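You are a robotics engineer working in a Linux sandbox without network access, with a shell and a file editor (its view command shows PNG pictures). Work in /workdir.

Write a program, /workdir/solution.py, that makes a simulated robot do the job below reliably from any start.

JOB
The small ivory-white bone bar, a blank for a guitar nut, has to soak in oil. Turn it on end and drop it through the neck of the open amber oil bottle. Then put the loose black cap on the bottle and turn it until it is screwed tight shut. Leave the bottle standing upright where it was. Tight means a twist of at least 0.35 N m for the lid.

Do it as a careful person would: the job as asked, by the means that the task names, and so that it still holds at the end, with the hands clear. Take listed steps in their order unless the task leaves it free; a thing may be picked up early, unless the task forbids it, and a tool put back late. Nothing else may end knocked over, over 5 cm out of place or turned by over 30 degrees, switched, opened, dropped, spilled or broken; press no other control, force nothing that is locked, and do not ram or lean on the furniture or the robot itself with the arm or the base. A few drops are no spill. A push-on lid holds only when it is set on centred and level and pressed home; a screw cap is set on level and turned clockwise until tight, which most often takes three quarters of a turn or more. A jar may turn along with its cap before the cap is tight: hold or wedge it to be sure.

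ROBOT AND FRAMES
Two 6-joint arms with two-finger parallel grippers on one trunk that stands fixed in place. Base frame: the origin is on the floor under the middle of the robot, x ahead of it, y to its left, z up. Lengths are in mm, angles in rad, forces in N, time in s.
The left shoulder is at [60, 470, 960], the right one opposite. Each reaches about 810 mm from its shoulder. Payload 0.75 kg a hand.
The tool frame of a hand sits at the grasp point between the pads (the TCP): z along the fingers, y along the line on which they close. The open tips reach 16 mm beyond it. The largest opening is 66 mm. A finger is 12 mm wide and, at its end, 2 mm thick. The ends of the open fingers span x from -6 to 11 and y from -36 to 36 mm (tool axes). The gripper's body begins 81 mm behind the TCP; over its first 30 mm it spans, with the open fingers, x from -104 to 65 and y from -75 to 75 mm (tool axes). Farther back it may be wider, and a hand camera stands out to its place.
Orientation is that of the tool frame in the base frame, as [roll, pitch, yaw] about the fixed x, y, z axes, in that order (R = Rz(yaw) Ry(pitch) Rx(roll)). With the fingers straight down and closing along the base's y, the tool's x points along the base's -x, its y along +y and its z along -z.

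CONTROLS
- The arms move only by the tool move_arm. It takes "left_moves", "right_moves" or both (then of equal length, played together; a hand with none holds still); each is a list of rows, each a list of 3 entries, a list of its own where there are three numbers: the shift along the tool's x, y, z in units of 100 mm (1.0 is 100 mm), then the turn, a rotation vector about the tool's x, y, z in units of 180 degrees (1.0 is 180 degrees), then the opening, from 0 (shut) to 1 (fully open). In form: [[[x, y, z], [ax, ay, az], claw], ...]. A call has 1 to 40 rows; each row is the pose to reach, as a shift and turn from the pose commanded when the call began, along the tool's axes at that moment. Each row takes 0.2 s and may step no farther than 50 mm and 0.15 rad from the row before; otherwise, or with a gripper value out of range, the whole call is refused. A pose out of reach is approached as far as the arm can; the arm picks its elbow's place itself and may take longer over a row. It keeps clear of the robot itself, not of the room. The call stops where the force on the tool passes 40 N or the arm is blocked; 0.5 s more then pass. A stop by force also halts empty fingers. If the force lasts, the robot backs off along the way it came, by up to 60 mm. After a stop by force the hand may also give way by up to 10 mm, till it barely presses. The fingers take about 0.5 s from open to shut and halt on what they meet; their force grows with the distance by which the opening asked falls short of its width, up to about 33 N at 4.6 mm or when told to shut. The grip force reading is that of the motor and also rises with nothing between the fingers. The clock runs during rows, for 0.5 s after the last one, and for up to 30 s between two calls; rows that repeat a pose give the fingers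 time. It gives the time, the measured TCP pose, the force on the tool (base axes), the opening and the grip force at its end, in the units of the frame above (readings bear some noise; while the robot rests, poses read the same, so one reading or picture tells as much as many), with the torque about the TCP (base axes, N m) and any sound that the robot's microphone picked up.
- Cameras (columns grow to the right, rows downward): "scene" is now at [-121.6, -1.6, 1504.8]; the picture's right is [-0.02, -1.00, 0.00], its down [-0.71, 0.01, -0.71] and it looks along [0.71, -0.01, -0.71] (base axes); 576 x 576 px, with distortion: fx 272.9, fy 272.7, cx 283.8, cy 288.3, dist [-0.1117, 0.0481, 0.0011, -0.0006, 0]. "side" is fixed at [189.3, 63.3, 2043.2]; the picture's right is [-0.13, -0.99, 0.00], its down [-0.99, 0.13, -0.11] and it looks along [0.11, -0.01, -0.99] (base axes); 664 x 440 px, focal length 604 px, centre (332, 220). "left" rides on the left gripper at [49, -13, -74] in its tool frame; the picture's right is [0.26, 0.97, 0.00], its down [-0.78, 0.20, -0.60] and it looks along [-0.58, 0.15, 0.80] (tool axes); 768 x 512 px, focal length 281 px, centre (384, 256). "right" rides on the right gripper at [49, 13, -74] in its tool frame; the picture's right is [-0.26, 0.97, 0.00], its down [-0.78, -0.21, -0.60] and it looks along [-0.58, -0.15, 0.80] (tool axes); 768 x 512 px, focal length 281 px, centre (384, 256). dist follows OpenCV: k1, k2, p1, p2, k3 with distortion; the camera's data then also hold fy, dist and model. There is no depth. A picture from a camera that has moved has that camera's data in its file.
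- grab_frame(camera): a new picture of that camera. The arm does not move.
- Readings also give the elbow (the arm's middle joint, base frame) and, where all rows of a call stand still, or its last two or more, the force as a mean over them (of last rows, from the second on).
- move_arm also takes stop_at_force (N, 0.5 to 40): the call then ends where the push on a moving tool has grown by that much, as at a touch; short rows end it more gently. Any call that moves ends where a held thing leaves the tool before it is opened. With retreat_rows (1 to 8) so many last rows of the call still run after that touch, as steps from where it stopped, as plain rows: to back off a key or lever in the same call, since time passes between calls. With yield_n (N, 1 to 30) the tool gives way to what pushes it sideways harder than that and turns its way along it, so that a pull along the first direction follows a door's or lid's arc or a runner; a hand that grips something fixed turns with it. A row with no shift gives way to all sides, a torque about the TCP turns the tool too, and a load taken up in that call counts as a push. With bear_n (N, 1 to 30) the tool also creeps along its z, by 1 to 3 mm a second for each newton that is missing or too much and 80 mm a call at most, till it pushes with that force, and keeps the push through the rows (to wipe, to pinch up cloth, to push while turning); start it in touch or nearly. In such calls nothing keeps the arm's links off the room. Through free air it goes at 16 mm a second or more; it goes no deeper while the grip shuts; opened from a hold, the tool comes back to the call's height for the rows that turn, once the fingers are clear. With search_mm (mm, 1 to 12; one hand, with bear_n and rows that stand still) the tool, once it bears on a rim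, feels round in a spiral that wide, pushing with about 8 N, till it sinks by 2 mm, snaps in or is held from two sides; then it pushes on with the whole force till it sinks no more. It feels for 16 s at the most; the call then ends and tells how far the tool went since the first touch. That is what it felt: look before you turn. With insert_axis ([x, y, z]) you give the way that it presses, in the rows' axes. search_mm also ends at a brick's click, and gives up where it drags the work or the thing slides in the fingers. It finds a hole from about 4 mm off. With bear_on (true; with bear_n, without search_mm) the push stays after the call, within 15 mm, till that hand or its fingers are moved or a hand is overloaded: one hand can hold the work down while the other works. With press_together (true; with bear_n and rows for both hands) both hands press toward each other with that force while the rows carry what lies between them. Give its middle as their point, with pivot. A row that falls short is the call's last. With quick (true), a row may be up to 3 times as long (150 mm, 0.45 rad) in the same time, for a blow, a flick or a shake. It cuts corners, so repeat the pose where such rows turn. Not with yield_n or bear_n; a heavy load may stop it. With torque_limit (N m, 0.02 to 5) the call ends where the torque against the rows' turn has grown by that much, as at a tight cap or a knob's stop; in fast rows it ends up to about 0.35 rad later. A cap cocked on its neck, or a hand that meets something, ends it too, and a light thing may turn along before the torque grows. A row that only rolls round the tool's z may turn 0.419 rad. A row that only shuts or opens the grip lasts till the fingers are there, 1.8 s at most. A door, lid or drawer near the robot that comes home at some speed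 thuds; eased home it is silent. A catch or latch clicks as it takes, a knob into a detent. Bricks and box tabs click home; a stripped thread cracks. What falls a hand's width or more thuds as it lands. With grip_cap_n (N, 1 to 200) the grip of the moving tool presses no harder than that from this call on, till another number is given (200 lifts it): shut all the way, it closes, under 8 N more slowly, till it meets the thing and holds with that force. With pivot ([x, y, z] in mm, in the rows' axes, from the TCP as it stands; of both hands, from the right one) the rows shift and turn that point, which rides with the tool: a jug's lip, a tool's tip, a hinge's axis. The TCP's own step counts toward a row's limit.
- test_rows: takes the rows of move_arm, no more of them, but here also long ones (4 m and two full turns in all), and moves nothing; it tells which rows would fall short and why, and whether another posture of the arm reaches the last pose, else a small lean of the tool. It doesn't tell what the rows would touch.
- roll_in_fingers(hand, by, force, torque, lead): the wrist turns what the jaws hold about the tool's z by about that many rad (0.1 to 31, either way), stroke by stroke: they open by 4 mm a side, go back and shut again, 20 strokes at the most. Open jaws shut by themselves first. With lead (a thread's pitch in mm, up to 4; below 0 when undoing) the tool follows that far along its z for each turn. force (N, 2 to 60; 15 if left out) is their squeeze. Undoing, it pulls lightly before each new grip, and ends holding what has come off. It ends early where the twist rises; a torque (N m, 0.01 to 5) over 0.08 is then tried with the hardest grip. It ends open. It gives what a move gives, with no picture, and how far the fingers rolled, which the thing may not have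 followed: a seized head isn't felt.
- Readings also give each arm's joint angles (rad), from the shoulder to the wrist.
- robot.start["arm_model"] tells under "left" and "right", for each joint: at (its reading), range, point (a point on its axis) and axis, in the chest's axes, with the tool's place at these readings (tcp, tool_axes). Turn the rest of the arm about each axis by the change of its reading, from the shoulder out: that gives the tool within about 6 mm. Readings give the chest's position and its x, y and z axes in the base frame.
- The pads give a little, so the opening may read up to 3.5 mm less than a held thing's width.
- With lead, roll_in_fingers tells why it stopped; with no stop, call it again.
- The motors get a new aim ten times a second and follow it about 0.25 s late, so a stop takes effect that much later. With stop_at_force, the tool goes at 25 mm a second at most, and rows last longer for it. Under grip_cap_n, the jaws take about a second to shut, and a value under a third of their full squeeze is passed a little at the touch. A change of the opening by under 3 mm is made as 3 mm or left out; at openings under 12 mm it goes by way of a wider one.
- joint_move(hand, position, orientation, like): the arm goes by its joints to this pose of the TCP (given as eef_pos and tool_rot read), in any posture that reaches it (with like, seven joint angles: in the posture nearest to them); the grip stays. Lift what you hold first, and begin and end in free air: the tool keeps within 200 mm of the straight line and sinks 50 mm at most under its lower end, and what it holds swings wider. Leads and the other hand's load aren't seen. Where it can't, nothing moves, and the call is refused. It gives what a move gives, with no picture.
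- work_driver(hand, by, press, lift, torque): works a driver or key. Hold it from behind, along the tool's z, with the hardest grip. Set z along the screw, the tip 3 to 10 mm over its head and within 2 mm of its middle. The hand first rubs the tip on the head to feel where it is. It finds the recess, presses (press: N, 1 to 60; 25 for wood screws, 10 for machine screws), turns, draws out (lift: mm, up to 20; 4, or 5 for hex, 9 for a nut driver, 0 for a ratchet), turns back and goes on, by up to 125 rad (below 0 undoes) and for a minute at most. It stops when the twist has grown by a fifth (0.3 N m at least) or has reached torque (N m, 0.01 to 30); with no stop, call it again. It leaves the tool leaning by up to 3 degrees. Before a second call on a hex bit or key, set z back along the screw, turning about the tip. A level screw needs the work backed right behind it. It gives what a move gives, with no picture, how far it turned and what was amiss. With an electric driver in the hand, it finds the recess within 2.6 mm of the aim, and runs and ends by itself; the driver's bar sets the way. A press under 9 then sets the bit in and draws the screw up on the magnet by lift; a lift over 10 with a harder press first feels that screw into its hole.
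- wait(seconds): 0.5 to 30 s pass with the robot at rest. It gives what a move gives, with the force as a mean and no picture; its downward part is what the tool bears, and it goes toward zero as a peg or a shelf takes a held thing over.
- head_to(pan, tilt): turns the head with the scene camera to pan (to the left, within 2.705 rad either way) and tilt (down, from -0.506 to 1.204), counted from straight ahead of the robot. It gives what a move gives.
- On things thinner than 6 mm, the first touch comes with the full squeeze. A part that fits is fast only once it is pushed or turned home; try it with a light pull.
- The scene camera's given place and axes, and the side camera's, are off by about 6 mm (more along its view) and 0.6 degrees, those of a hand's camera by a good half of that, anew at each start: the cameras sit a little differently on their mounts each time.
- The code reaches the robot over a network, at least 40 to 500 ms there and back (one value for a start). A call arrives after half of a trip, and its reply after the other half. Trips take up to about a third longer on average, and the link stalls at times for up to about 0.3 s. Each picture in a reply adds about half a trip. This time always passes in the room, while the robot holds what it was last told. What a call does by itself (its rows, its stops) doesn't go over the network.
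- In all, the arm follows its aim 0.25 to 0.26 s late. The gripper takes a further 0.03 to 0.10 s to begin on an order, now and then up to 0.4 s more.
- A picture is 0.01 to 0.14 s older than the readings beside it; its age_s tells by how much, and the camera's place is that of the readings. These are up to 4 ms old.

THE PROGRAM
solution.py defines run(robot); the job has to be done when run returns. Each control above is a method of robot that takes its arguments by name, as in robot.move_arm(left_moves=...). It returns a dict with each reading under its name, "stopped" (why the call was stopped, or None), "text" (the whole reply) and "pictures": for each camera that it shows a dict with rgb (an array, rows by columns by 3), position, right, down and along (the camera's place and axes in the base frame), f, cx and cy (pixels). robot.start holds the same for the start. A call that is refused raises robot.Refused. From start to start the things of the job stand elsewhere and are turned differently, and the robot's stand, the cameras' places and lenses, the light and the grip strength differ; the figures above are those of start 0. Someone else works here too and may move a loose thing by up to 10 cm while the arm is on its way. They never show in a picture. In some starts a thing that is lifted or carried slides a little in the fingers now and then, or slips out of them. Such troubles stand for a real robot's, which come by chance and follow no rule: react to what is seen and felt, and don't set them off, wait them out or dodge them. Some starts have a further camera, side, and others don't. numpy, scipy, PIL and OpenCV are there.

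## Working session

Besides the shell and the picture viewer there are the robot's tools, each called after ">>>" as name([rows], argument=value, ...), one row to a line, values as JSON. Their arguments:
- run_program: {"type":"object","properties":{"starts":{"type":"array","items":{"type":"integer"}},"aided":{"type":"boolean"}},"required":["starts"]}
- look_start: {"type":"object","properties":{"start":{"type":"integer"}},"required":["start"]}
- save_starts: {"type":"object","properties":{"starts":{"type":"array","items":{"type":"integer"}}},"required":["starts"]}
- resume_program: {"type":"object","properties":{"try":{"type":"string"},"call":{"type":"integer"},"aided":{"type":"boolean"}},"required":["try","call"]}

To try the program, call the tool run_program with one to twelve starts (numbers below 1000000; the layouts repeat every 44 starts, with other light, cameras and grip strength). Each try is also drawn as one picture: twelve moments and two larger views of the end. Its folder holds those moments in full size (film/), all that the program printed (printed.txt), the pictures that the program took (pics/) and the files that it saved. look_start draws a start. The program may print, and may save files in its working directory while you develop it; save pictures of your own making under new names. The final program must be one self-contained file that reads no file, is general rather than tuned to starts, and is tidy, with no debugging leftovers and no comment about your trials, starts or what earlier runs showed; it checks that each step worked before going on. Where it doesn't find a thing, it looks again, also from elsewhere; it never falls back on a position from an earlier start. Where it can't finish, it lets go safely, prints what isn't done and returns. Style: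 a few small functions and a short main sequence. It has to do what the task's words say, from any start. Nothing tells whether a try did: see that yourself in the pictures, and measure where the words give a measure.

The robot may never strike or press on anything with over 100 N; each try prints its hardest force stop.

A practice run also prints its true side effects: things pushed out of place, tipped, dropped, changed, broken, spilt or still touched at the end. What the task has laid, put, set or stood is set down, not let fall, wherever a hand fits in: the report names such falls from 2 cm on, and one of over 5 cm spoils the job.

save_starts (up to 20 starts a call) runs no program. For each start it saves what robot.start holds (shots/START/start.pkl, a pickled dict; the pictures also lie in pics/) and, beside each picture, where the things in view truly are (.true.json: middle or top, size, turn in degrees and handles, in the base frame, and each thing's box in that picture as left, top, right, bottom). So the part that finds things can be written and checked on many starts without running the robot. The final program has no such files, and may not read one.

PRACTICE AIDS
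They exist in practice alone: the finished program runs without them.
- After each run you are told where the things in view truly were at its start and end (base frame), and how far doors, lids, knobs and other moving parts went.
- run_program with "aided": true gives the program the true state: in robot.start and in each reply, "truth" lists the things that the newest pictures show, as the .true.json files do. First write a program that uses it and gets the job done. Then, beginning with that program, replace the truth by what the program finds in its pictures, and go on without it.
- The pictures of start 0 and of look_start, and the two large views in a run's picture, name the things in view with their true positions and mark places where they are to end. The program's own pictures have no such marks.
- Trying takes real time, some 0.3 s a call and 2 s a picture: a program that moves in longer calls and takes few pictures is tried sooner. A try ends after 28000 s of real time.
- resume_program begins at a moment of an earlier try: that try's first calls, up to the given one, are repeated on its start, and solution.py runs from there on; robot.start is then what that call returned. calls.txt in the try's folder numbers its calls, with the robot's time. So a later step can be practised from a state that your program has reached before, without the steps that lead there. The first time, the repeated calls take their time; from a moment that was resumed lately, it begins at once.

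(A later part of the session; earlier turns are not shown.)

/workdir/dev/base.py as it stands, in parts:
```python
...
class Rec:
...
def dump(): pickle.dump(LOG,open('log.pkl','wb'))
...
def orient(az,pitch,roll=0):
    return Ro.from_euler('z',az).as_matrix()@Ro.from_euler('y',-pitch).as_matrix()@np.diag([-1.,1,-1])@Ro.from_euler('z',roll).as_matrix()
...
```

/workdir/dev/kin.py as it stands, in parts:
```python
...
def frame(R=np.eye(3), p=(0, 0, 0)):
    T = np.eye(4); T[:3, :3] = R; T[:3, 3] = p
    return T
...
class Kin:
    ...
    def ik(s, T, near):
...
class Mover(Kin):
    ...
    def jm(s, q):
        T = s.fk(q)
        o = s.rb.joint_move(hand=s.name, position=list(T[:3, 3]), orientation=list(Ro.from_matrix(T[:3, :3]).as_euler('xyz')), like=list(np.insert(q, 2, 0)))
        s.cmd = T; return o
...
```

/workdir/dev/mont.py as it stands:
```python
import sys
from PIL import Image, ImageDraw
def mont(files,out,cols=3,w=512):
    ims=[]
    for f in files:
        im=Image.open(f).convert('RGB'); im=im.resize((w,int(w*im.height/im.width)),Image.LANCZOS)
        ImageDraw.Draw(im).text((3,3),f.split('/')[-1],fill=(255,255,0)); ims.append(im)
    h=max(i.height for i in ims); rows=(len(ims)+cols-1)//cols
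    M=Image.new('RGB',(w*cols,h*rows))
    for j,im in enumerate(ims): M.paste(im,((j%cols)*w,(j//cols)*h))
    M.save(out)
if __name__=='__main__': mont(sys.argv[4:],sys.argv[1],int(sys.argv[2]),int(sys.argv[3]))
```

>>> run_program(starts=[5])

```text
start 5: the program ran to its end; ended at 88 s after 70 calls; force stops 0; side effects: none; picture: runs/006_start5/film.png
truly, at the start (base frame, mm): bone nut blank middle [550.0, 148.0, 904.0], turned -80.0 degrees; fretboard oil bottle middle [484.0, 33.0, 964.0], turned 163.0 degrees; mahogany offcut middle [310.0, 488.0, 933.0], turned -135.0 degrees; blue pencil middle [446.0, 407.0, 906.0], turned -162.0 degrees; inner handscrew handle middle [495.0, 457.0, 927.0], turned to -0.0 degrees (shut 0.0, open 360.0); spiral notepad middle [491.0, 515.0, 905.0], turned -156.0 degrees; loose ebony fretboard middle [481.0, 602.0, 912.0], turned -177.0 degrees; fret spacing card middle [399.0, 298.0, 902.0], turned -152.0 degrees; blue masking tape roll middle [551.0, 372.0, 971.0], turned -90.0 degrees; wooden handscrew clamp middle [533.0, 414.0, 925.0], turned -153.0 degrees; green bench mat middle [466.0, 617.0, 901.0], turned -90.0 degrees; small glue bottle middle [492.0, 644.0, 911.0], turned -178.0 degrees; handscrew jaw middle [569.0, 376.0, 925.0], turned to -0.0 degrees (shut -12.0, open 38.0); guitar neck middle [344.0, 786.0, 976.0], turned 18.0 degrees; outer handscrew handle middle [577.0, 295.0, 926.0], turned to -0.0 degrees (shut 0.0, open 360.0); black eraser middle [583.0, 654.0, 914.0], turned -84.0 degrees
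truly, at the end (base frame, mm): bone nut blank middle [550.0, 148.0, 904.0], turned -80.0 degrees; fretboard oil bottle middle [484.0, 33.0, 964.0], turned 163.0 degrees; lid middle [460.0, -120.0, 908.0], turned -90.0 degrees; mahogany offcut middle [310.0, 488.0, 933.0], turned -135.0 degrees; blue pencil middle [446.0, 407.0, 906.0], turned -162.0 degrees; inner handscrew handle middle [495.0, 457.0, 927.0], turned to -0.0 degrees (shut 0.0, open 360.0); spiral notepad middle [491.0, 515.0, 905.0], turned -156.0 degrees; loose ebony fretboard middle [481.0, 602.0, 912.0], turned -177.0 degrees; fret spacing card middle [399.0, 298.0, 902.0], turned -152.0 degrees; blue masking tape roll middle [551.0, 372.0, 971.0], turned -90.0 degrees; wooden handscrew clamp middle [533.0, 414.0, 925.0], turned -153.0 degrees; green bench mat middle [466.0, 617.0, 901.0], turned -90.0 degrees; small glue bottle middle [492.0, 644.0, 911.0], turned -178.0 degrees; handscrew jaw middle [569.0, 376.0, 925.0], turned to -0.0 degrees (shut -12.0, open 38.0); guitar neck middle [344.0, 786.0, 976.0], turned 18.0 degrees; blue bar clamp handle middle [241.0, -92.0, 747.0], turned to -0.0 degrees (shut 0.0, open 360.0)
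truly, parts that move: inner handscrew handle turns from 0 (shut) to 360 (open) degrees: -0 at the start, -0 to -0 on the way, -0 at the end; handscrew jaw turns from -12 (shut) to 38 (open) degrees: -0 at the start, -0 to -0 on the way, -0 at the end; outer handscrew handle turns from 0 (shut) to 360 (open) degrees: -0 at the start, -0 to -0 on the way, -0 at the end; blue bar clamp handle turns from 0 (shut) to 360 (open) degrees: -0 at the start, -0 to -0 on the way, -0 at the end; blue bar clamp jaw slides from 0 (shut) to 420 (open) mm: 0 at the start, 0 to 0 on the way, 0 at the end; blue bar clamp pad slides from 0 (shut) to 25 (open) mm: -0 at the start, -0 to -0 on the way, -0 at the end
7.7  5.5 -6.1 -7.4] [11.6 40.8 28.7  5.  20.1 21.4] [-7.5, -8.0, -2.5] None
6 58.8 [ -3.2 -11.2 -10.3   8.9  -3.2 -13.9] [12.2 41.2 28.3  0.1 15.2 25.9] [0.6, 1.6, 3.0] None
5 59.9 [ -4.6 -16.5 -12.8   8.8  -5.4 -15. ] [12.1 41.5 27.8 -1.3 15.4 25. ] [-3.9, -2.5, -3.8] None
4 60.9 [ -3.2 -21.1 -15.5   4.1  -6.1  -8.7] [ 9.2 41.1 27.5  1.9 14.1 16.7] [-1.1, 0.6, -2.2] None
3 62.0 [ -3.7 -26.8 -14.8   6.1  -6.3  -4.1] [ 8.2 41.8 23.8 -1.6 12.3 10.1] [-4.6, -3.7, -5.7] None
2 63.0 [ -2.2 -30.4 -18.8  -6.5  -4.8   6.9] [ 5.2 40.4 24.8  9.5  8.8 -2.9] [-0.4, 0.4, -5.4] None
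1 64.2 [ -3.  -35.5 -17.4   7.2  -8.2  -7. ] [ 4.5 40.5 20.4 -5.7 10.2  9. ] [-0.3, 1.6, -6.7] None
0 65.1 [  0.9 -40.5 -17.4  -9.9  -8.1   8.1] [-0.9 40.5 17.4  9.9  8.1 -8.1] [-0.7, 1.4, -8.2] None
-1 66.2 [  0.1 -39.9 -20.5  -8.8  -2.6   8.9] [ -1.6  34.9  17.5   7.3   0.6 -10.9] [0.5, 0.6, -8.1] None
-2 67.2 [ -2.2 -41.7 -20.2  -4.3  -1.1   2.5] [-0.8 31.7 14.2  1.3 -2.9 -6.5] [-1.1, 0.9, -7.6] None
-3 68.3 [ -1.9 -42.7 -13.6   1.4  -6.7  -4.6] [-2.6 27.7  4.6 -5.9  0.7 -1.4] [1.6, 1.0, -7.4] None
-4 69.5 [ -2.7 -42.  -14.   -2.1  -6.   -0.1] [-3.3 22.   2.  -3.9 -2.  -7.9] [-0.5, 0.7, -9.6] None
-5 70.5 [ -2.  -40.7 -15.   -3.6  -0.1   1.6] [ -5.5  15.7   0.   -3.9  -9.9 -11.6] [5.3, 5.4, -3.8] None
-6 71.5 [ -1.  -41.8 -15.3  -7.7  -1.5   8.2] [ -8.   11.8  -2.7  -1.3 -10.5 -20.2] [0.4, 1.2, -9.5] None
-7 72.6 [  1.6 -40.6 -16.5 -18.3  -5.5  18.9] [-12.1   5.6  -4.5   7.8  -8.5 -32.9] [1.5, 3.3, -5.0] None
-8 73.6 [  0.1 -40.7 -14.4  -2.3  -4.3   1.3] [-12.1   0.7  -9.6  -9.7 -11.7 -17.3] [4.2, 4.6, -4.4] None
-7 74.6 [  1.9 -34.7 -11.2  -8.3  -0.7   5.7] [-12.4  -0.3  -9.8  -2.2 -13.3 -19.7] [7.1, 6.2, -0.4] None
-5 75.6 [  4.  -24.2  -5.3  -0.6  -0.1   3.9] [-11.5  -0.8  -9.7  -6.9  -9.9 -13.9] [7.6, 4.6, 0.5] None
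-3 76.6 [  1.3 -13.9  -7.    8.8   4.1  -5.2] [ -5.8  -1.1  -2.  -13.3 -10.1  -0.8] [3.9, 1.2, 1.0] None
-1 77.6 [ -0.2  -4.3  -2.6  12.2   3.9 -14.1] [ -1.3  -0.7  -0.4 -13.7  -5.9  12.1] [3.8, 1.9, 5.7] None
1 78.7 [ 3.8 -2.5  1.  -3.4 -2.5  7.9] [-2.3  7.5  2.   4.9  4.5 -5.9] [1.3, 1.9, 5.4] None
3 79.7 [ 4.5  0.6 -6.3 -2.8  3.8  4.8] [ 0.  14.4 15.3  7.3  2.2  1.2] [1.6, 1.8, 6.4] None
5 80.7 [ 3.  -0.1 -3.2  4.1  1.5 -3.7] [ 4.5 25.1 18.2  3.4  8.5 13.7] [2.7, 0.9, 4.9] None
7 81.7 [  0.5   0.4  -3.3  11.2   0.3 -11.4] [10.  34.6 24.3 -0.7 13.7 25.4] [2.0, 2.1, 4.0] None
wait 87.5 [ 0.  -1.3 -6.   7.3 -2.4 -6.5] [10.5 36.3 27.   3.2 16.4 20.5] [-0.8, -2.0, 3.0] None
```

```bash
cd /workdir; cat runs/006_start5/printed.txt | sed 's/  */ /g; s/ None//' | head -72
```

```text
[ 300.4 -470.3 1158.2] [300.6, -470.3, 1158.2] [-0. 0. -0. 0. -0. 0.] 305.80987557631295 299.9737655195867 199.70370552395866 0.19608278153350275
jm 2.0 [ 0.7 0.4 -17.7 3.6 -4.7 0.5] [-0.7 -0.4 17.7 -3.6 4.7 -0.5] [-10.2, -13.9, -8.0]
wait 4.7 [ 0.3 -2.9 -11.5 1.6 -4.7 0.9] [-0.3 2.9 11.5 -1.6 4.7 -0.9] [-9.4, -10.7, -5.9]
1 5.8 [ 1.9 0.1 -7.2 -0.1 1.1 2.8] [-0.4 4.9 10.2 1.6 0.9 -0.8] [-5.4, -5.8, -4.1]
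2 6.8 [ 2.7 4.5 -5.7 1.4 4.2 4.1] [ 0.3 5.5 11.7 1.6 -0.2 -0.1] [-0.7, -1.6, 4.4]
3 7.8 [ 3.6 -2.2 -2.2 2.9 1.4 6.5] [ 0.9 17.2 11.2 1.6 4.6 -0.5] [-3.7, -5.8, -0.7]
4 8.9 [ 3.5 1.9 -2.2 0.3 3.3 5.5] [ 2.5 18.1 14.2 5.7 4.7 2.5] [2.1, 1.0, 5.6]
5 9.9 [ 3.6 -1.8 -0.1 0.8 2.9 7. ] [ 3.9 26.8 15.1 6.7 7.1 3. ] [1.0, -1.7, 4.0]
6 10.9 [ 2.7 -1. 1.9 3.1 -1.9 6.6] [ 6.3 31. 16.1 5.9 13.9 5.4] [0.5, -0.7, 3.4]
7 11.9 [ 3.6 3.3 -3.6 -0.5 0.3 7.5] [ 6.9 31.7 24.6 11. 13.7 6.5] [2.2, 2.1, 6.6]
8 12.9 [ 2.9 -0.7 -2.3 0.6 1.1 5.4] [ 9.1 40.7 26.3 11.4 14.9 10.6] [-0.4, -2.0, 3.1]
7 13.9 [-0.5 -6.5 -5.4 0.9 -2. 1.6] [11. 41.5 26.4 9.6 16. 12.4] [-1.1, -2.0, 0.2]
6 14.9 [ -1.5 -12. -7.9 -0.5 -2. 0.1] [10.5 42. 25.9 9.5 14. 11.9] [0.6, 0.9, 0.8]
5 15.9 [ -0.2 -16.4 -11.6 -1.9 -1.9 -1. ] [ 7.7 41.4 26.6 9.4 11.9 11. ] [-4.0, -3.1, -3.1]
4 17.0 [ -2.1 -20.7 -14.8 -1.4 -2.5 -3.2] [ 8.1 40.7 26.8 7.4 10.5 11.2] [-5.7, -7.7, -9.3]
3 18.0 [ -3.3 -26.4 -14.8 0.2 -1.7 -4.7] [ 7.8 41.4 23.8 4.3 7.7 10.7] [-0.4, 0.0, -4.4]
2 19.0 [ -3.8 -31.9 -11.6 2. -4.4 -5.3] [ 6.8 41.9 17.6 1. 8.4 9.3] [-1.8, -2.0, -9.5]
1 20.0 [ -4.5 -35.8 -14.2 0.4 -3.9 -6.6] [ 6. 40.8 17.2 1.1 5.9 8.6] [-2.5, -1.5, -6.8]
0 21.0 [ -4.3 -40.1 -8.8 -1. -5.1 -6.9] [ 4.3 40.1 8.8 1. 5.1 6.9] [0.2, 1.5, -6.3]
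-1 22.0 [ -4.6 -39.8 -10.9 1.9 -6.3 -7.3] [ 3.1 34.8 7.9 -3.4 4.3 5.3] [1.7, 2.1, -5.8]
-2 23.0 [ -4. -41.4 -12.1 -1.5 -4.5 -7.3] [ 1. 31.4 6.1 -1.5 0.5 3.3] [-0.6, -0.1, -7.6]
-3 24.0 [ -4.4 -40.4 -12.4 1. -7.2 -7.8] [-0.1 25.4 3.4 -5.5 1.2 1.8] [0.2, 0.7, -7.3]
-4 25.1 [ -5.4 -37.3 -14.4 -0.4 -0.3 -7.4] [-0.6 17.3 2.4 -5.6 -7.7 -0.6] [-0.1, 1.1, -6.7]
-5 26.1 [ -3.6 -37.5 -11.2 1.1 -3.2 -5.9] [-3.9 12.5 -3.8 -8.6 -6.8 -4.1] [2.5, 3.8, -4.0]
-6 27.1 [ -2.8 -38.5 -12.1 1.6 -5.3 -4.5] [ -6.2 8.5 -5.9 -10.6 -6.7 -7.5] [-0.1, 0.0, -8.7]
-7 28.0 [ -2.1 -33.1 -13.3 -0.1 -0.5 -4.3] [ -8.4 -1.9 -7.7 -10.4 -13.5 -9.7] [4.2, 6.6, -1.8]
-8 29.2 [ -3.2 -37.5 -10.1 -1.7 -4.3 -4.9] [ -8.8 -2.5 -13.9 -10.3 -11.7 -11.1] [-1.0, -1.5, -10.5]
-7 30.2 [ -1. -31.9 -6.6 2.8 -1.4 -3. ] [ -9.5 -3.1 -14.4 -13.3 -12.6 -11. ] [3.1, 4.0, -1.1]
-5 31.2 [ 2.3 -21.6 -0.3 3.8 2. 1.1] [ -9.8 -3.4 -14.7 -11.3 -12. -11.1] [3.4, 3.1, 0.0]
-3 32.2 [ 1.4 -10.8 -1.8 4. 5.7 1.1] [ -5.9 -4.2 -7.2 -8.5 -11.7 -7.1] [6.7, 6.8, 7.2]
-1 33.2 [-0.1 -2.9 0.7 2.1 4.3 0.2] [-1.4 -2.1 -3.7 -3.6 -6.3 -2.2] [0.2, -1.4, 2.8]
1 34.3 [ 2.4 0.2 1.8 -1.1 6. 4.3] [-0.9 4.8 1.2 2.6 -4. -2.3] [1.5, 1.7, 5.4]
3 35.3 [ 0.6 1.4 -0.8 2.8 5.3 3.5] [ 3.9 13.6 9.8 1.7 0.7 2.5] [1.6, 2.0, 6.1]
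5 36.4 [0.7 0.7 1.1 5.6 3.2 3.6] [ 6.8 24.3 13.9 1.9 6.8 6.4] [1.9, 1.8, 4.8]
7 37.5 [ 2.1 4. -1.3 3. 2.4 0.5] [ 8.4 31. 22.3 7.5 11.6 13.5] [1.7, 0.3, 6.7]
wait 43.3 [ 1.2 1.3 -4.7 2.7 0.5 -3.5] [ 9.3 33.7 25.7 7.8 13.5 17.5] [-1.0, -2.7, 1.7]
jm 45.6 [ -2.1 -3.8 4.4 -3.6 -12.6 3.2] [ 2.1 3.8 -4.4 3.6 12.6 -3.2] [2.7, 2.2, 7.4]
wait 48.5 [-1.7 -4.5 0.7 -4.1 -9.3 4. ] [ 1.7 4.5 -0.7 4.1 9.3 -4. ] [0.7, 0.8, 6.1]
1 49.5 [ 0.2 -3.2 2.4 -2.5 -4.3 6.7] [ 1.3 8.2 0.6 4. 6.3 -4.7] [1.6, 2.2, 5.6]
2 50.5 [ 1.2 -3.1 -0.4 -1.9 -5.4 7.3] [ 1.8 13.1 6.4 4.9 9.4 -3.3] [-1.7, -0.8, 2.6]
3 51.5 [ 2.5 -0. -4.6 0.9 1.6 6.8] [ 2. 15. 13.6 3.6 4.4 -0.8] [2.0, 1.8, 7.7]
4 52.5 [ 4.2 -3.8 -2.8 -3.3 -3.3 9.1] [ 1.8 23.8 14.8 9.3 11.3 -1.1] [-4.4, -4.6, 0.3]
5 53.7 [ 2.9 -2.3 -1.4 -0.2 -1.3 4.5] [ 4.6 27.3 16.4 7.7 11.3 5.5] [3.3, 1.7, 8.0]
6 54.7 [ 3.7 -2.9 -1.6 0.1 0.7 4.3] [ 5.3 32.9 19.6 8.9 11.3 7.7] [-1.1, -1.6, 3.3]
7 55.7 [ 3.9 -2.2 -1.7 1.4 -1.8 0.6] [ 6.6 37.2 22.7 9.1 15.8 13.4] [-0.6, -1.3, 3.4]
8 56.7 [ 0.2 -0.2 -4. 10.4 1.6 -9.6] [11.8 40.2 28. 1.6 14.4 25.6] [3.3, 1.0, 6.5]
7 57.8 [-1.1 -5.8 -7.7 5.5 -6.1 -7.4] [11.6 40.8 28.7 5. 20.1 21.4] [-7.5, -8.0, -2.5]
6 58.8 [ -3.2 -11.2 -10.3 8.9 -3.2 -13.9] [12.2 41.2 28.3 0.1 15.2 25.9] [0.6, 1.6, 3.0]
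5 59.9 [ -4.6 -16.5 -12.8 8.8 -5.4 -15. ] [12.1 41.5 27.8 -1.3 15.4 25. ] [-3.9, -2.5, -3.8]
4 60.9 [ -3.2 -21.1 -15.5 4.1 -6.1 -8.7] [ 9.2 41.1 27.5 1.9 14.1 16.7] [-1.1, 0.6, -2.2]
3 62.0 [ -3.7 -26.8 -14.8 6.1 -6.3 -4.1] [ 8.2 41.8 23.8 -1.6 12.3 10.1] [-4.6, -3.7, -5.7]
2 63.0 [ -2.2 -30.4 -18.8 -6.5 -4.8 6.9] [ 5.2 40.4 24.8 9.5 8.8 -2.9] [-0.4, 0.4, -5.4]
1 64.2 [ -3. -35.5 -17.4 7.2 -8.2 -7. ] [ 4.5 40.5 20.4 -5.7 10.2 9. ] [-0.3, 1.6, -6.7]
0 65.1 [ 0.9 -40.5 -17.4 -9.9 -8.1 8.1] [-0.9 40.5 17.4 9.9 8.1 -8.1] [-0.7, 1.4, -8.2]
-1 66.2 [ 0.1 -39.9 -20.5 -8.8 -2.6 8.9] [ -1.6 34.9 17.5 7.3 0.6 -10.9] [0.5, 0.6, -8.1]
-2 67.2 [ -2.2 -41.7 -20.2 -4.3 -1.1 2.5] [-0.8 31.7 14.2 1.3 -2.9 -6.5] [-1.1, 0.9, -7.6]
-3 68.3 [ -1.9 -42.7 -13.6 1.4 -6.7 -4.6] [-2.6 27.7 4.6 -5.9 0.7 -1.4] [1.6, 1.0, -7.4]
-4 69.5 [ -2.7 -42. -14. -2.1 -6. -0.1] [-3.3 22. 2. -3.9 -2. -7.9] [-0.5, 0.7, -9.6]
-5 70.5 [ -2. -40.7 -15. -3.6 -0.1 1.6] [ -5.5 15.7 0. -3.9 -9.9 -11.6] [5.3, 5.4, -3.8]
-6 71.5 [ -1. -41.8 -15.3 -7.7 -1.5 8.2] [ -8. 11.8 -2.7 -1.3 -10.5 -20.2] [0.4, 1.2, -9.5]
-7 72.6 [ 1.6 -40.6 -16.5 -18.3 -5.5 18.9] [-12.1 5.6 -4.5 7.8 -8.5 -32.9] [1.5, 3.3, -5.0]
-8 73.6 [ 0.1 -40.7 -14.4 -2.3 -4.3 1.3] [-12.1 0.7 -9.6 -9.7 -11.7 -17.3] [4.2, 4.6, -4.4]
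-7 74.6 [ 1.9 -34.7 -11.2 -8.3 -0.7 5.7] [-12.4 -0.3 -9.8 -2.2 -13.3 -19.7] [7.1, 6.2, -0.4]
-5 75.6 [ 4. -24.2 -5.3 -0.6 -0.1 3.9] [-11.5 -0.8 -9.7 -6.9 -9.9 -13.9] [7.6, 4.6, 0.5]
-3 76.6 [ 1.3 -13.9 -7. 8.8 4.1 -5.2] [ -5.8 -1.1 -2. -13.3 -10.1 -0.8] [3.9, 1.2, 1.0]
-1 77.6 [ -0.2 -4.3 -2.6 12.2 3.9 -14.1] [ -1.3 -0.7 -0.4 -13.7 -5.9 12.1] [3.8, 1.9, 5.7]
1 78.7 [ 3.8 -2.5 1. -3.4 -2.5 7.9] [-2.3 7.5 2. 4.9 4.5 -5.9] [1.3, 1.9, 5.4]
3 79.7 [ 4.5 0.6 -6.3 -2.8 3.8 4.8] [ 0. 14.4 15.3 7.3 2.2 1.2] [1.6, 1.8, 6.4]
5 80.7 [ 3. -0.1 -3.2 4.1 1.5 -3.7] [ 4.5 25.1 18.2 3.4 8.5 13.7] [2.7, 0.9, 4.9]
7 81.7 [ 0.5 0.4 -3.3 11.2 0.3 -11.4] [10. 34.6 24.3 -0.7 13.7 25.4] [2.0, 2.1, 4.0]
wait 87.5 [ 0. -1.3 -6. 7.3 -2.4 -6.5] [10.5 36.3 27. 3.2 16.4 20.5] [-0.8, -2.0, 3.0]
```

```bash
cd /workdir
cat > dev/e4.py <<'E'
SURVEY=[(45,400,1100,0,0),(52,490,1100,25,0),(58,490,1100,25,-85),(36,490,1100,25,85),(45,400,1100,0,100),(45,500,1100,20,160),
        (25,560,1125,52,160),(47,590,1125,52,160),(66,560,1125,52,160),(55,440,1125,52,160),(40,620,1140,65,160)]
def run(robot):
    rb=Rec(robot)
    try:
        A={h:Mover(rb,h) for h in ('left','right')}
        park=np.array([0,-.337,1.585,0,1.9,0])
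        for a in A.values():
            if abs(a.q()[0])>.1: a.jm(park)
        rb.grab_frame(camera='scene')
        for h,a in A.items():
            s=a.sign
            for az,r,z,pitch,roll in SURVEY:
                az=np.radians(az)*s; p=a.sh*[1,1,0]+[r*np.cos(az),r*np.sin(az),z]
                q=a.ik(frame(orient(az,np.radians(pitch),np.radians(roll)*s),p),np.array([0,0,0,0,1,np.radians(roll)]))
                o=a.jm(q); o=rb.wait(seconds=.7); rb.grab_frame(camera=h)
                if o['stopped']: print(o['stopped'])
            a.jm(park)
    finally: dump()
E
cat dev/base.py dev/kin.py dev/e4.py > solution.py
```

```text
(no output)
```

>>> run_program(starts=[0,12,20,24])

```text
start 0: the program ran to its end; ended at 76 s after 69 calls; force stops 0; side effects: none; picture: runs/007_start0/film.png
truly, at the start (base frame, mm): bone nut blank middle [461.0, 176.0, 904.0], turned -125.0 degrees; fretboard oil bottle middle [305.0, 75.0, 964.0], turned 159.0 degrees; mahogany offcut middle [310.0, 538.0, 933.0], turned -135.0 degrees; blue pencil middle [446.0, 457.0, 906.0], turned -162.0 degrees; fret spacing card middle [399.0, 348.0, 902.0], turned -152.0 degrees; inner handscrew handle middle [495.0, 507.0, 927.0], turned to -0.0 degrees (shut 0.0, open 360.0); blue masking tape roll middle [551.0, 422.0, 971.0], turned -90.0 degrees; wooden handscrew clamp middle [533.0, 464.0, 925.0], turned -153.0 degrees; spiral notepad middle [491.0, 565.0, 905.0], turned -156.0 degrees; loose ebony fretboard middle [481.0, 652.0, 912.0], turned -177.0 degrees; handscrew jaw middle [569.0, 426.0, 925.0], turned to -0.0 degrees (shut -12.0, open 38.0); green bench mat middle [466.0, 667.0, 901.0], turned -90.0 degrees; outer handscrew handle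 middle [577.0, 345.0, 926.0], turned to -0.0 degrees (shut 0.0, open 360.0); small glue bottle middle [492.0, 694.0, 911.0], turned -178.0 degrees; guitar neck middle [344.0, 836.0, 976.0], turned 18.0 degrees; black eraser middle [583.0, 704.0, 914.0], turned -84.0 degrees
truly, at the end (base frame, mm): bone nut blank middle [461.0, 176.0, 904.0], turned -125.0 degrees; fretboard oil bottle middle [305.0, 75.0, 964.0], turned 159.0 degrees; mahogany offcut middle [310.0, 538.0, 933.0], turned -135.0 degrees; blue pencil middle [446.0, 457.0, 906.0], turned -162.0 degrees; fret spacing card middle [399.0, 348.0, 902.0], turned -152.0 degrees; inner handscrew handle middle [495.0, 507.0, 927.0], turned to -0.0 degrees (shut 0.0, open 360.0); blue masking tape roll middle [551.0, 422.0, 971.0], turned -90.0 degrees; wooden handscrew clamp middle [533.0, 464.0, 925.0], turned -153.0 degrees; spiral notepad middle [491.0, 565.0, 905.0], turned -156.0 degrees; loose ebony fretboard middle [481.0, 652.0, 912.0], turned -177.0 degrees; handscrew jaw middle [569.0, 426.0, 925.0], turned to -0.0 degrees (shut -12.0, open 38.0); green bench mat middle [466.0, 667.0, 901.0], turned -90.0 degrees; outer handscrew handle middle [577.0, 345.0, 926.0], turned to -0.0 degrees (shut 0.0, open 360.0); small glue bottle middle [492.0, 694.0, 911.0], turned -178.0 degrees; guitar neck middle [344.0, 836.0, 976.0], turned 18.0 degrees; black eraser middle [583.0, 704.0, 914.0], turned -84.0 degrees
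truly, parts that move: inner handscrew handle turns from 0 (shut) to 360 (open) degrees: -0 at the start, -0 to -0 on the way, -0 at the end; handscrew jaw turns from -12 (shut) to 38 (open) degrees: -0 at the start, -0 to -0 on the way, -0 at the end; outer handscrew handle turns from 0 (shut) to 360 (open) degrees: -0 at the start, -0 to -0 on the way, -0 at the end; blue bar clamp pad slides from 0 (shut) to 25 (open) mm: -0 at the start, -0 to -0 on the way, -0 at the end; blue bar clamp jaw slides from 0 (shut) to 420 (open) mm: 0 at the start, 0 to 0 on the way, 0 at the end; blue bar clamp handle turns from 0 (shut) to 360 (open) degrees: -0 at the start, -0 to -0 on the way, -0 at the end

start 12: the program ran to its end; ended at 100 s after 70 calls; force stops 0; side effects: none; picture: runs/007_start12/film.png
truly, at the start (base frame, mm): bone nut blank middle [523.0, 75.0, 904.0], turned -46.0 degrees; fretboard oil bottle middle [567.0, 154.0, 964.0], turned -129.0 degrees; fret spacing card middle [399.0, 348.0, 902.0], turned -152.0 degrees; lid middle [460.0, -70.0, 908.0], turned -90.0 degrees
truly, at the end (base frame, mm): bone nut blank middle [523.0, 75.0, 904.0], turned -46.0 degrees; fretboard oil bottle middle [567.0, 154.0, 964.0], turned -129.0 degrees; mahogany offcut middle [310.0, 538.0, 933.0], turned -135.0 degrees; blue pencil middle [446.0, 457.0, 906.0], turned -162.0 degrees; fret spacing card middle [399.0, 348.0, 902.0], turned -152.0 degrees; inner handscrew handle middle [495.0, 507.0, 927.0], turned to -0.0 degrees (shut 0.0, open 360.0); blue masking tape roll middle [551.0, 422.0, 971.0], turned -90.0 degrees; wooden handscrew clamp middle [533.0, 464.0, 925.0], turned -153.0 degrees; spiral notepad middle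 [491.0, 565.0, 905.0], turned -156.0 degrees; loose ebony fretboard middle [481.0, 652.0, 912.0], turned -177.0 degrees; handscrew jaw middle [569.0, 426.0, 925.0], turned to -0.0 degrees (shut -12.0, open 38.0); green bench mat middle [466.0, 667.0, 901.0], turned -90.0 degrees; outer handscrew handle middle [577.0, 345.0, 926.0], turned to -0.0 degrees (shut 0.0, open 360.0); small glue bottle middle [492.0, 694.0, 911.0], turned -178.0 degrees; guitar neck middle [344.0, 836.0, 976.0], turned 18.0 degrees; black eraser middle [583.0, 704.0, 914.0], turned -84.0 degrees
truly, parts that move: inner handscrew handle turns from 0 (shut) to 360 (open) degrees: -0 at the start, -0 to -0 on the way, -0 at the end; handscrew jaw turns from -12 (shut) to 38 (open) degrees: -0 at the start, -0 to -0 on the way, -0 at the end; outer handscrew handle turns from 0 (shut) to 360 (open) degrees: -0 at the start, -0 to -0 on the way, -0 at the end; blue bar clamp pad slides from 0 (shut) to 25 (open) mm: -0 at the start, -0 to -0 on the way, -0 at the end; blue bar clamp jaw slides from 0 (shut) to 420 (open) mm: 0 at the start, 0 to 0 on the way, 0 at the end; blue bar clamp handle turns from 0 (shut) to 360 (open) degrees: -0 at the start, -0 to -0 on the way, -0 at the end

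start 20: the program ran to its end; ended at 72 s after 70 calls; force stops 0; side effects: none; picture: runs/007_start20/film.png
truly, at the start (base frame, mm): bone nut blank middle [596.0, -218.0, 904.0], turned 119.0 degrees; fretboard oil bottle middle [382.0, -132.0, 964.0], turned 124.0 degrees; outer handscrew handle middle [423.0, -495.0, 926.0], turned to -0.0 degrees (shut 0.0, open 360.0); blue masking tape roll middle [449.0, -572.0, 971.0], turned 90.0 degrees; handscrew jaw middle [431.0, -576.0, 925.0], turned to -0.0 degrees (shut -12.0, open 38.0); lid middle [540.0, -80.0, 908.0], turned 90.0 degrees
truly, at the end (base frame, mm): bone nut blank middle [596.0, -218.0, 904.0], turned 119.0 degrees; fretboard oil bottle middle [382.0, -132.0, 964.0], turned 124.0 degrees; blue masking tape roll middle [449.0, -572.0, 971.0], turned 90.0 degrees; outer handscrew handle middle [423.0, -495.0, 926.0], turned to -0.0 degrees (shut 0.0, open 360.0); handscrew jaw middle [431.0, -576.0, 925.0], turned to -0.0 degrees (shut -12.0, open 38.0); wooden handscrew clamp middle [467.0, -614.0, 925.0], turned 27.0 degrees; inner handscrew handle middle [505.0, -657.0, 927.0], turned to -0.0 degrees (shut 0.0, open 360.0); steel hook rule middle [375.0, -745.0, 907.0], turned -20.0 degrees; blue pencil middle [554.0, -607.0, 906.0], turned 18.0 degrees; fret spacing card middle [601.0, -498.0, 902.0], turned 28.0 degrees; spiral notepad middle [509.0, -715.0, 905.0], turned 24.0 degrees
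truly, parts that move: outer handscrew handle turns from 0 (shut) to 360 (open) degrees: -0 at the start, -0 to -0 on the way, -0 at the end; handscrew jaw turns from -12 (shut) to 38 (open) degrees: -0 at the start, -0 to -0 on the way, -0 at the end; inner handscrew handle turns from 0 (shut) to 360 (open) degrees: -0 at the start, -0 to -0 on the way, -0 at the end

start 24: the program ran to its end; ended at 107 s after 70 calls; force stops 0; side effects: none; picture: runs/007_start24/film.png
truly, at the start (base frame, mm): bone nut blank middle [398.0, 127.0, 904.0], turned 81.0 degrees; fretboard oil bottle middle [610.0, 127.0, 964.0], turned 96.0 degrees; lid middle [460.0, 80.0, 908.0], turned -90.0 degrees; fret spacing card middle [399.0, 498.0, 902.0], turned -152.0 degrees
truly, at the end (base frame, mm): bone nut blank middle [398.0, 127.0, 904.0], turned 81.0 degrees; fretboard oil bottle middle [610.0, 127.0, 964.0], turned 96.0 degrees; fret spacing card middle [399.0, 498.0, 902.0], turned -152.0 degrees; mahogany offcut middle [310.0, 688.0, 933.0], turned -135.0 degrees; blue pencil middle [446.0, 607.0, 906.0], turned -162.0 degrees; blue masking tape roll middle [551.0, 572.0, 971.0], turned -90.0 degrees; wooden handscrew clamp middle [533.0, 614.0, 925.0], turned -153.0 degrees; inner handscrew handle middle [495.0, 657.0, 927.0], turned to -0.0 degrees (shut 0.0, open 360.0); outer handscrew handle middle [577.0, 495.0, 926.0], turned to -0.0 degrees (shut 0.0, open 360.0); handscrew jaw middle [569.0, 576.0, 925.0], turned to -0.0 degrees (shut -12.0, open 38.0); spiral notepad middle [491.0, 715.0, 905.0], turned -156.0 degrees; loose ebony fretboard middle [481.0, 802.0, 912.0], turned -177.0 degrees
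truly, parts that move: inner handscrew handle turns from 0 (shut) to 360 (open) degrees: -0 at the start, -0 to -0 on the way, -0 at the end; outer handscrew handle turns from 0 (shut) to 360 (open) degrees: -0 at the start, -0 to -0 on the way, -0 at the end; handscrew jaw turns from -12 (shut) to 38 (open) degrees: -0 at the start, -0 to -0 on the way, -0 at the end; blue bar clamp pad slides from 0 (shut) to 25 (open) mm: -0 at the start, -0 to -0 on the way, -0 at the end; blue bar clamp handle turns from 0 (shut) to 360 (open) degrees: -0 at the start, -0 to -0 on the way, -0 at the end; blue bar clamp jaw slides from 0 (shut) to 420 (open) mm: 0 at the start, 0 to 0 on the way, 0 at the end
```

```bash
cd /workdir; python3 dev/mont.py pics/a.png 6 330 $(ls runs/007_start24/pics/*left.png | tail -11) $(ls runs/007_start24/pics/*scene.png | tail -1) $(ls runs/007_start24/pics/*right.png | tail -11); python3 dev/mont.py pics/b.png 2 768 $(ls runs/007_start0/pics/*left.png | sed -n '3p;9p') $(ls runs/007_start12/pics/*left.png | sed -n '9p') $(ls runs/007_start20/pics/*right.png | sed -n '9p')
```

```text
(no output)
```

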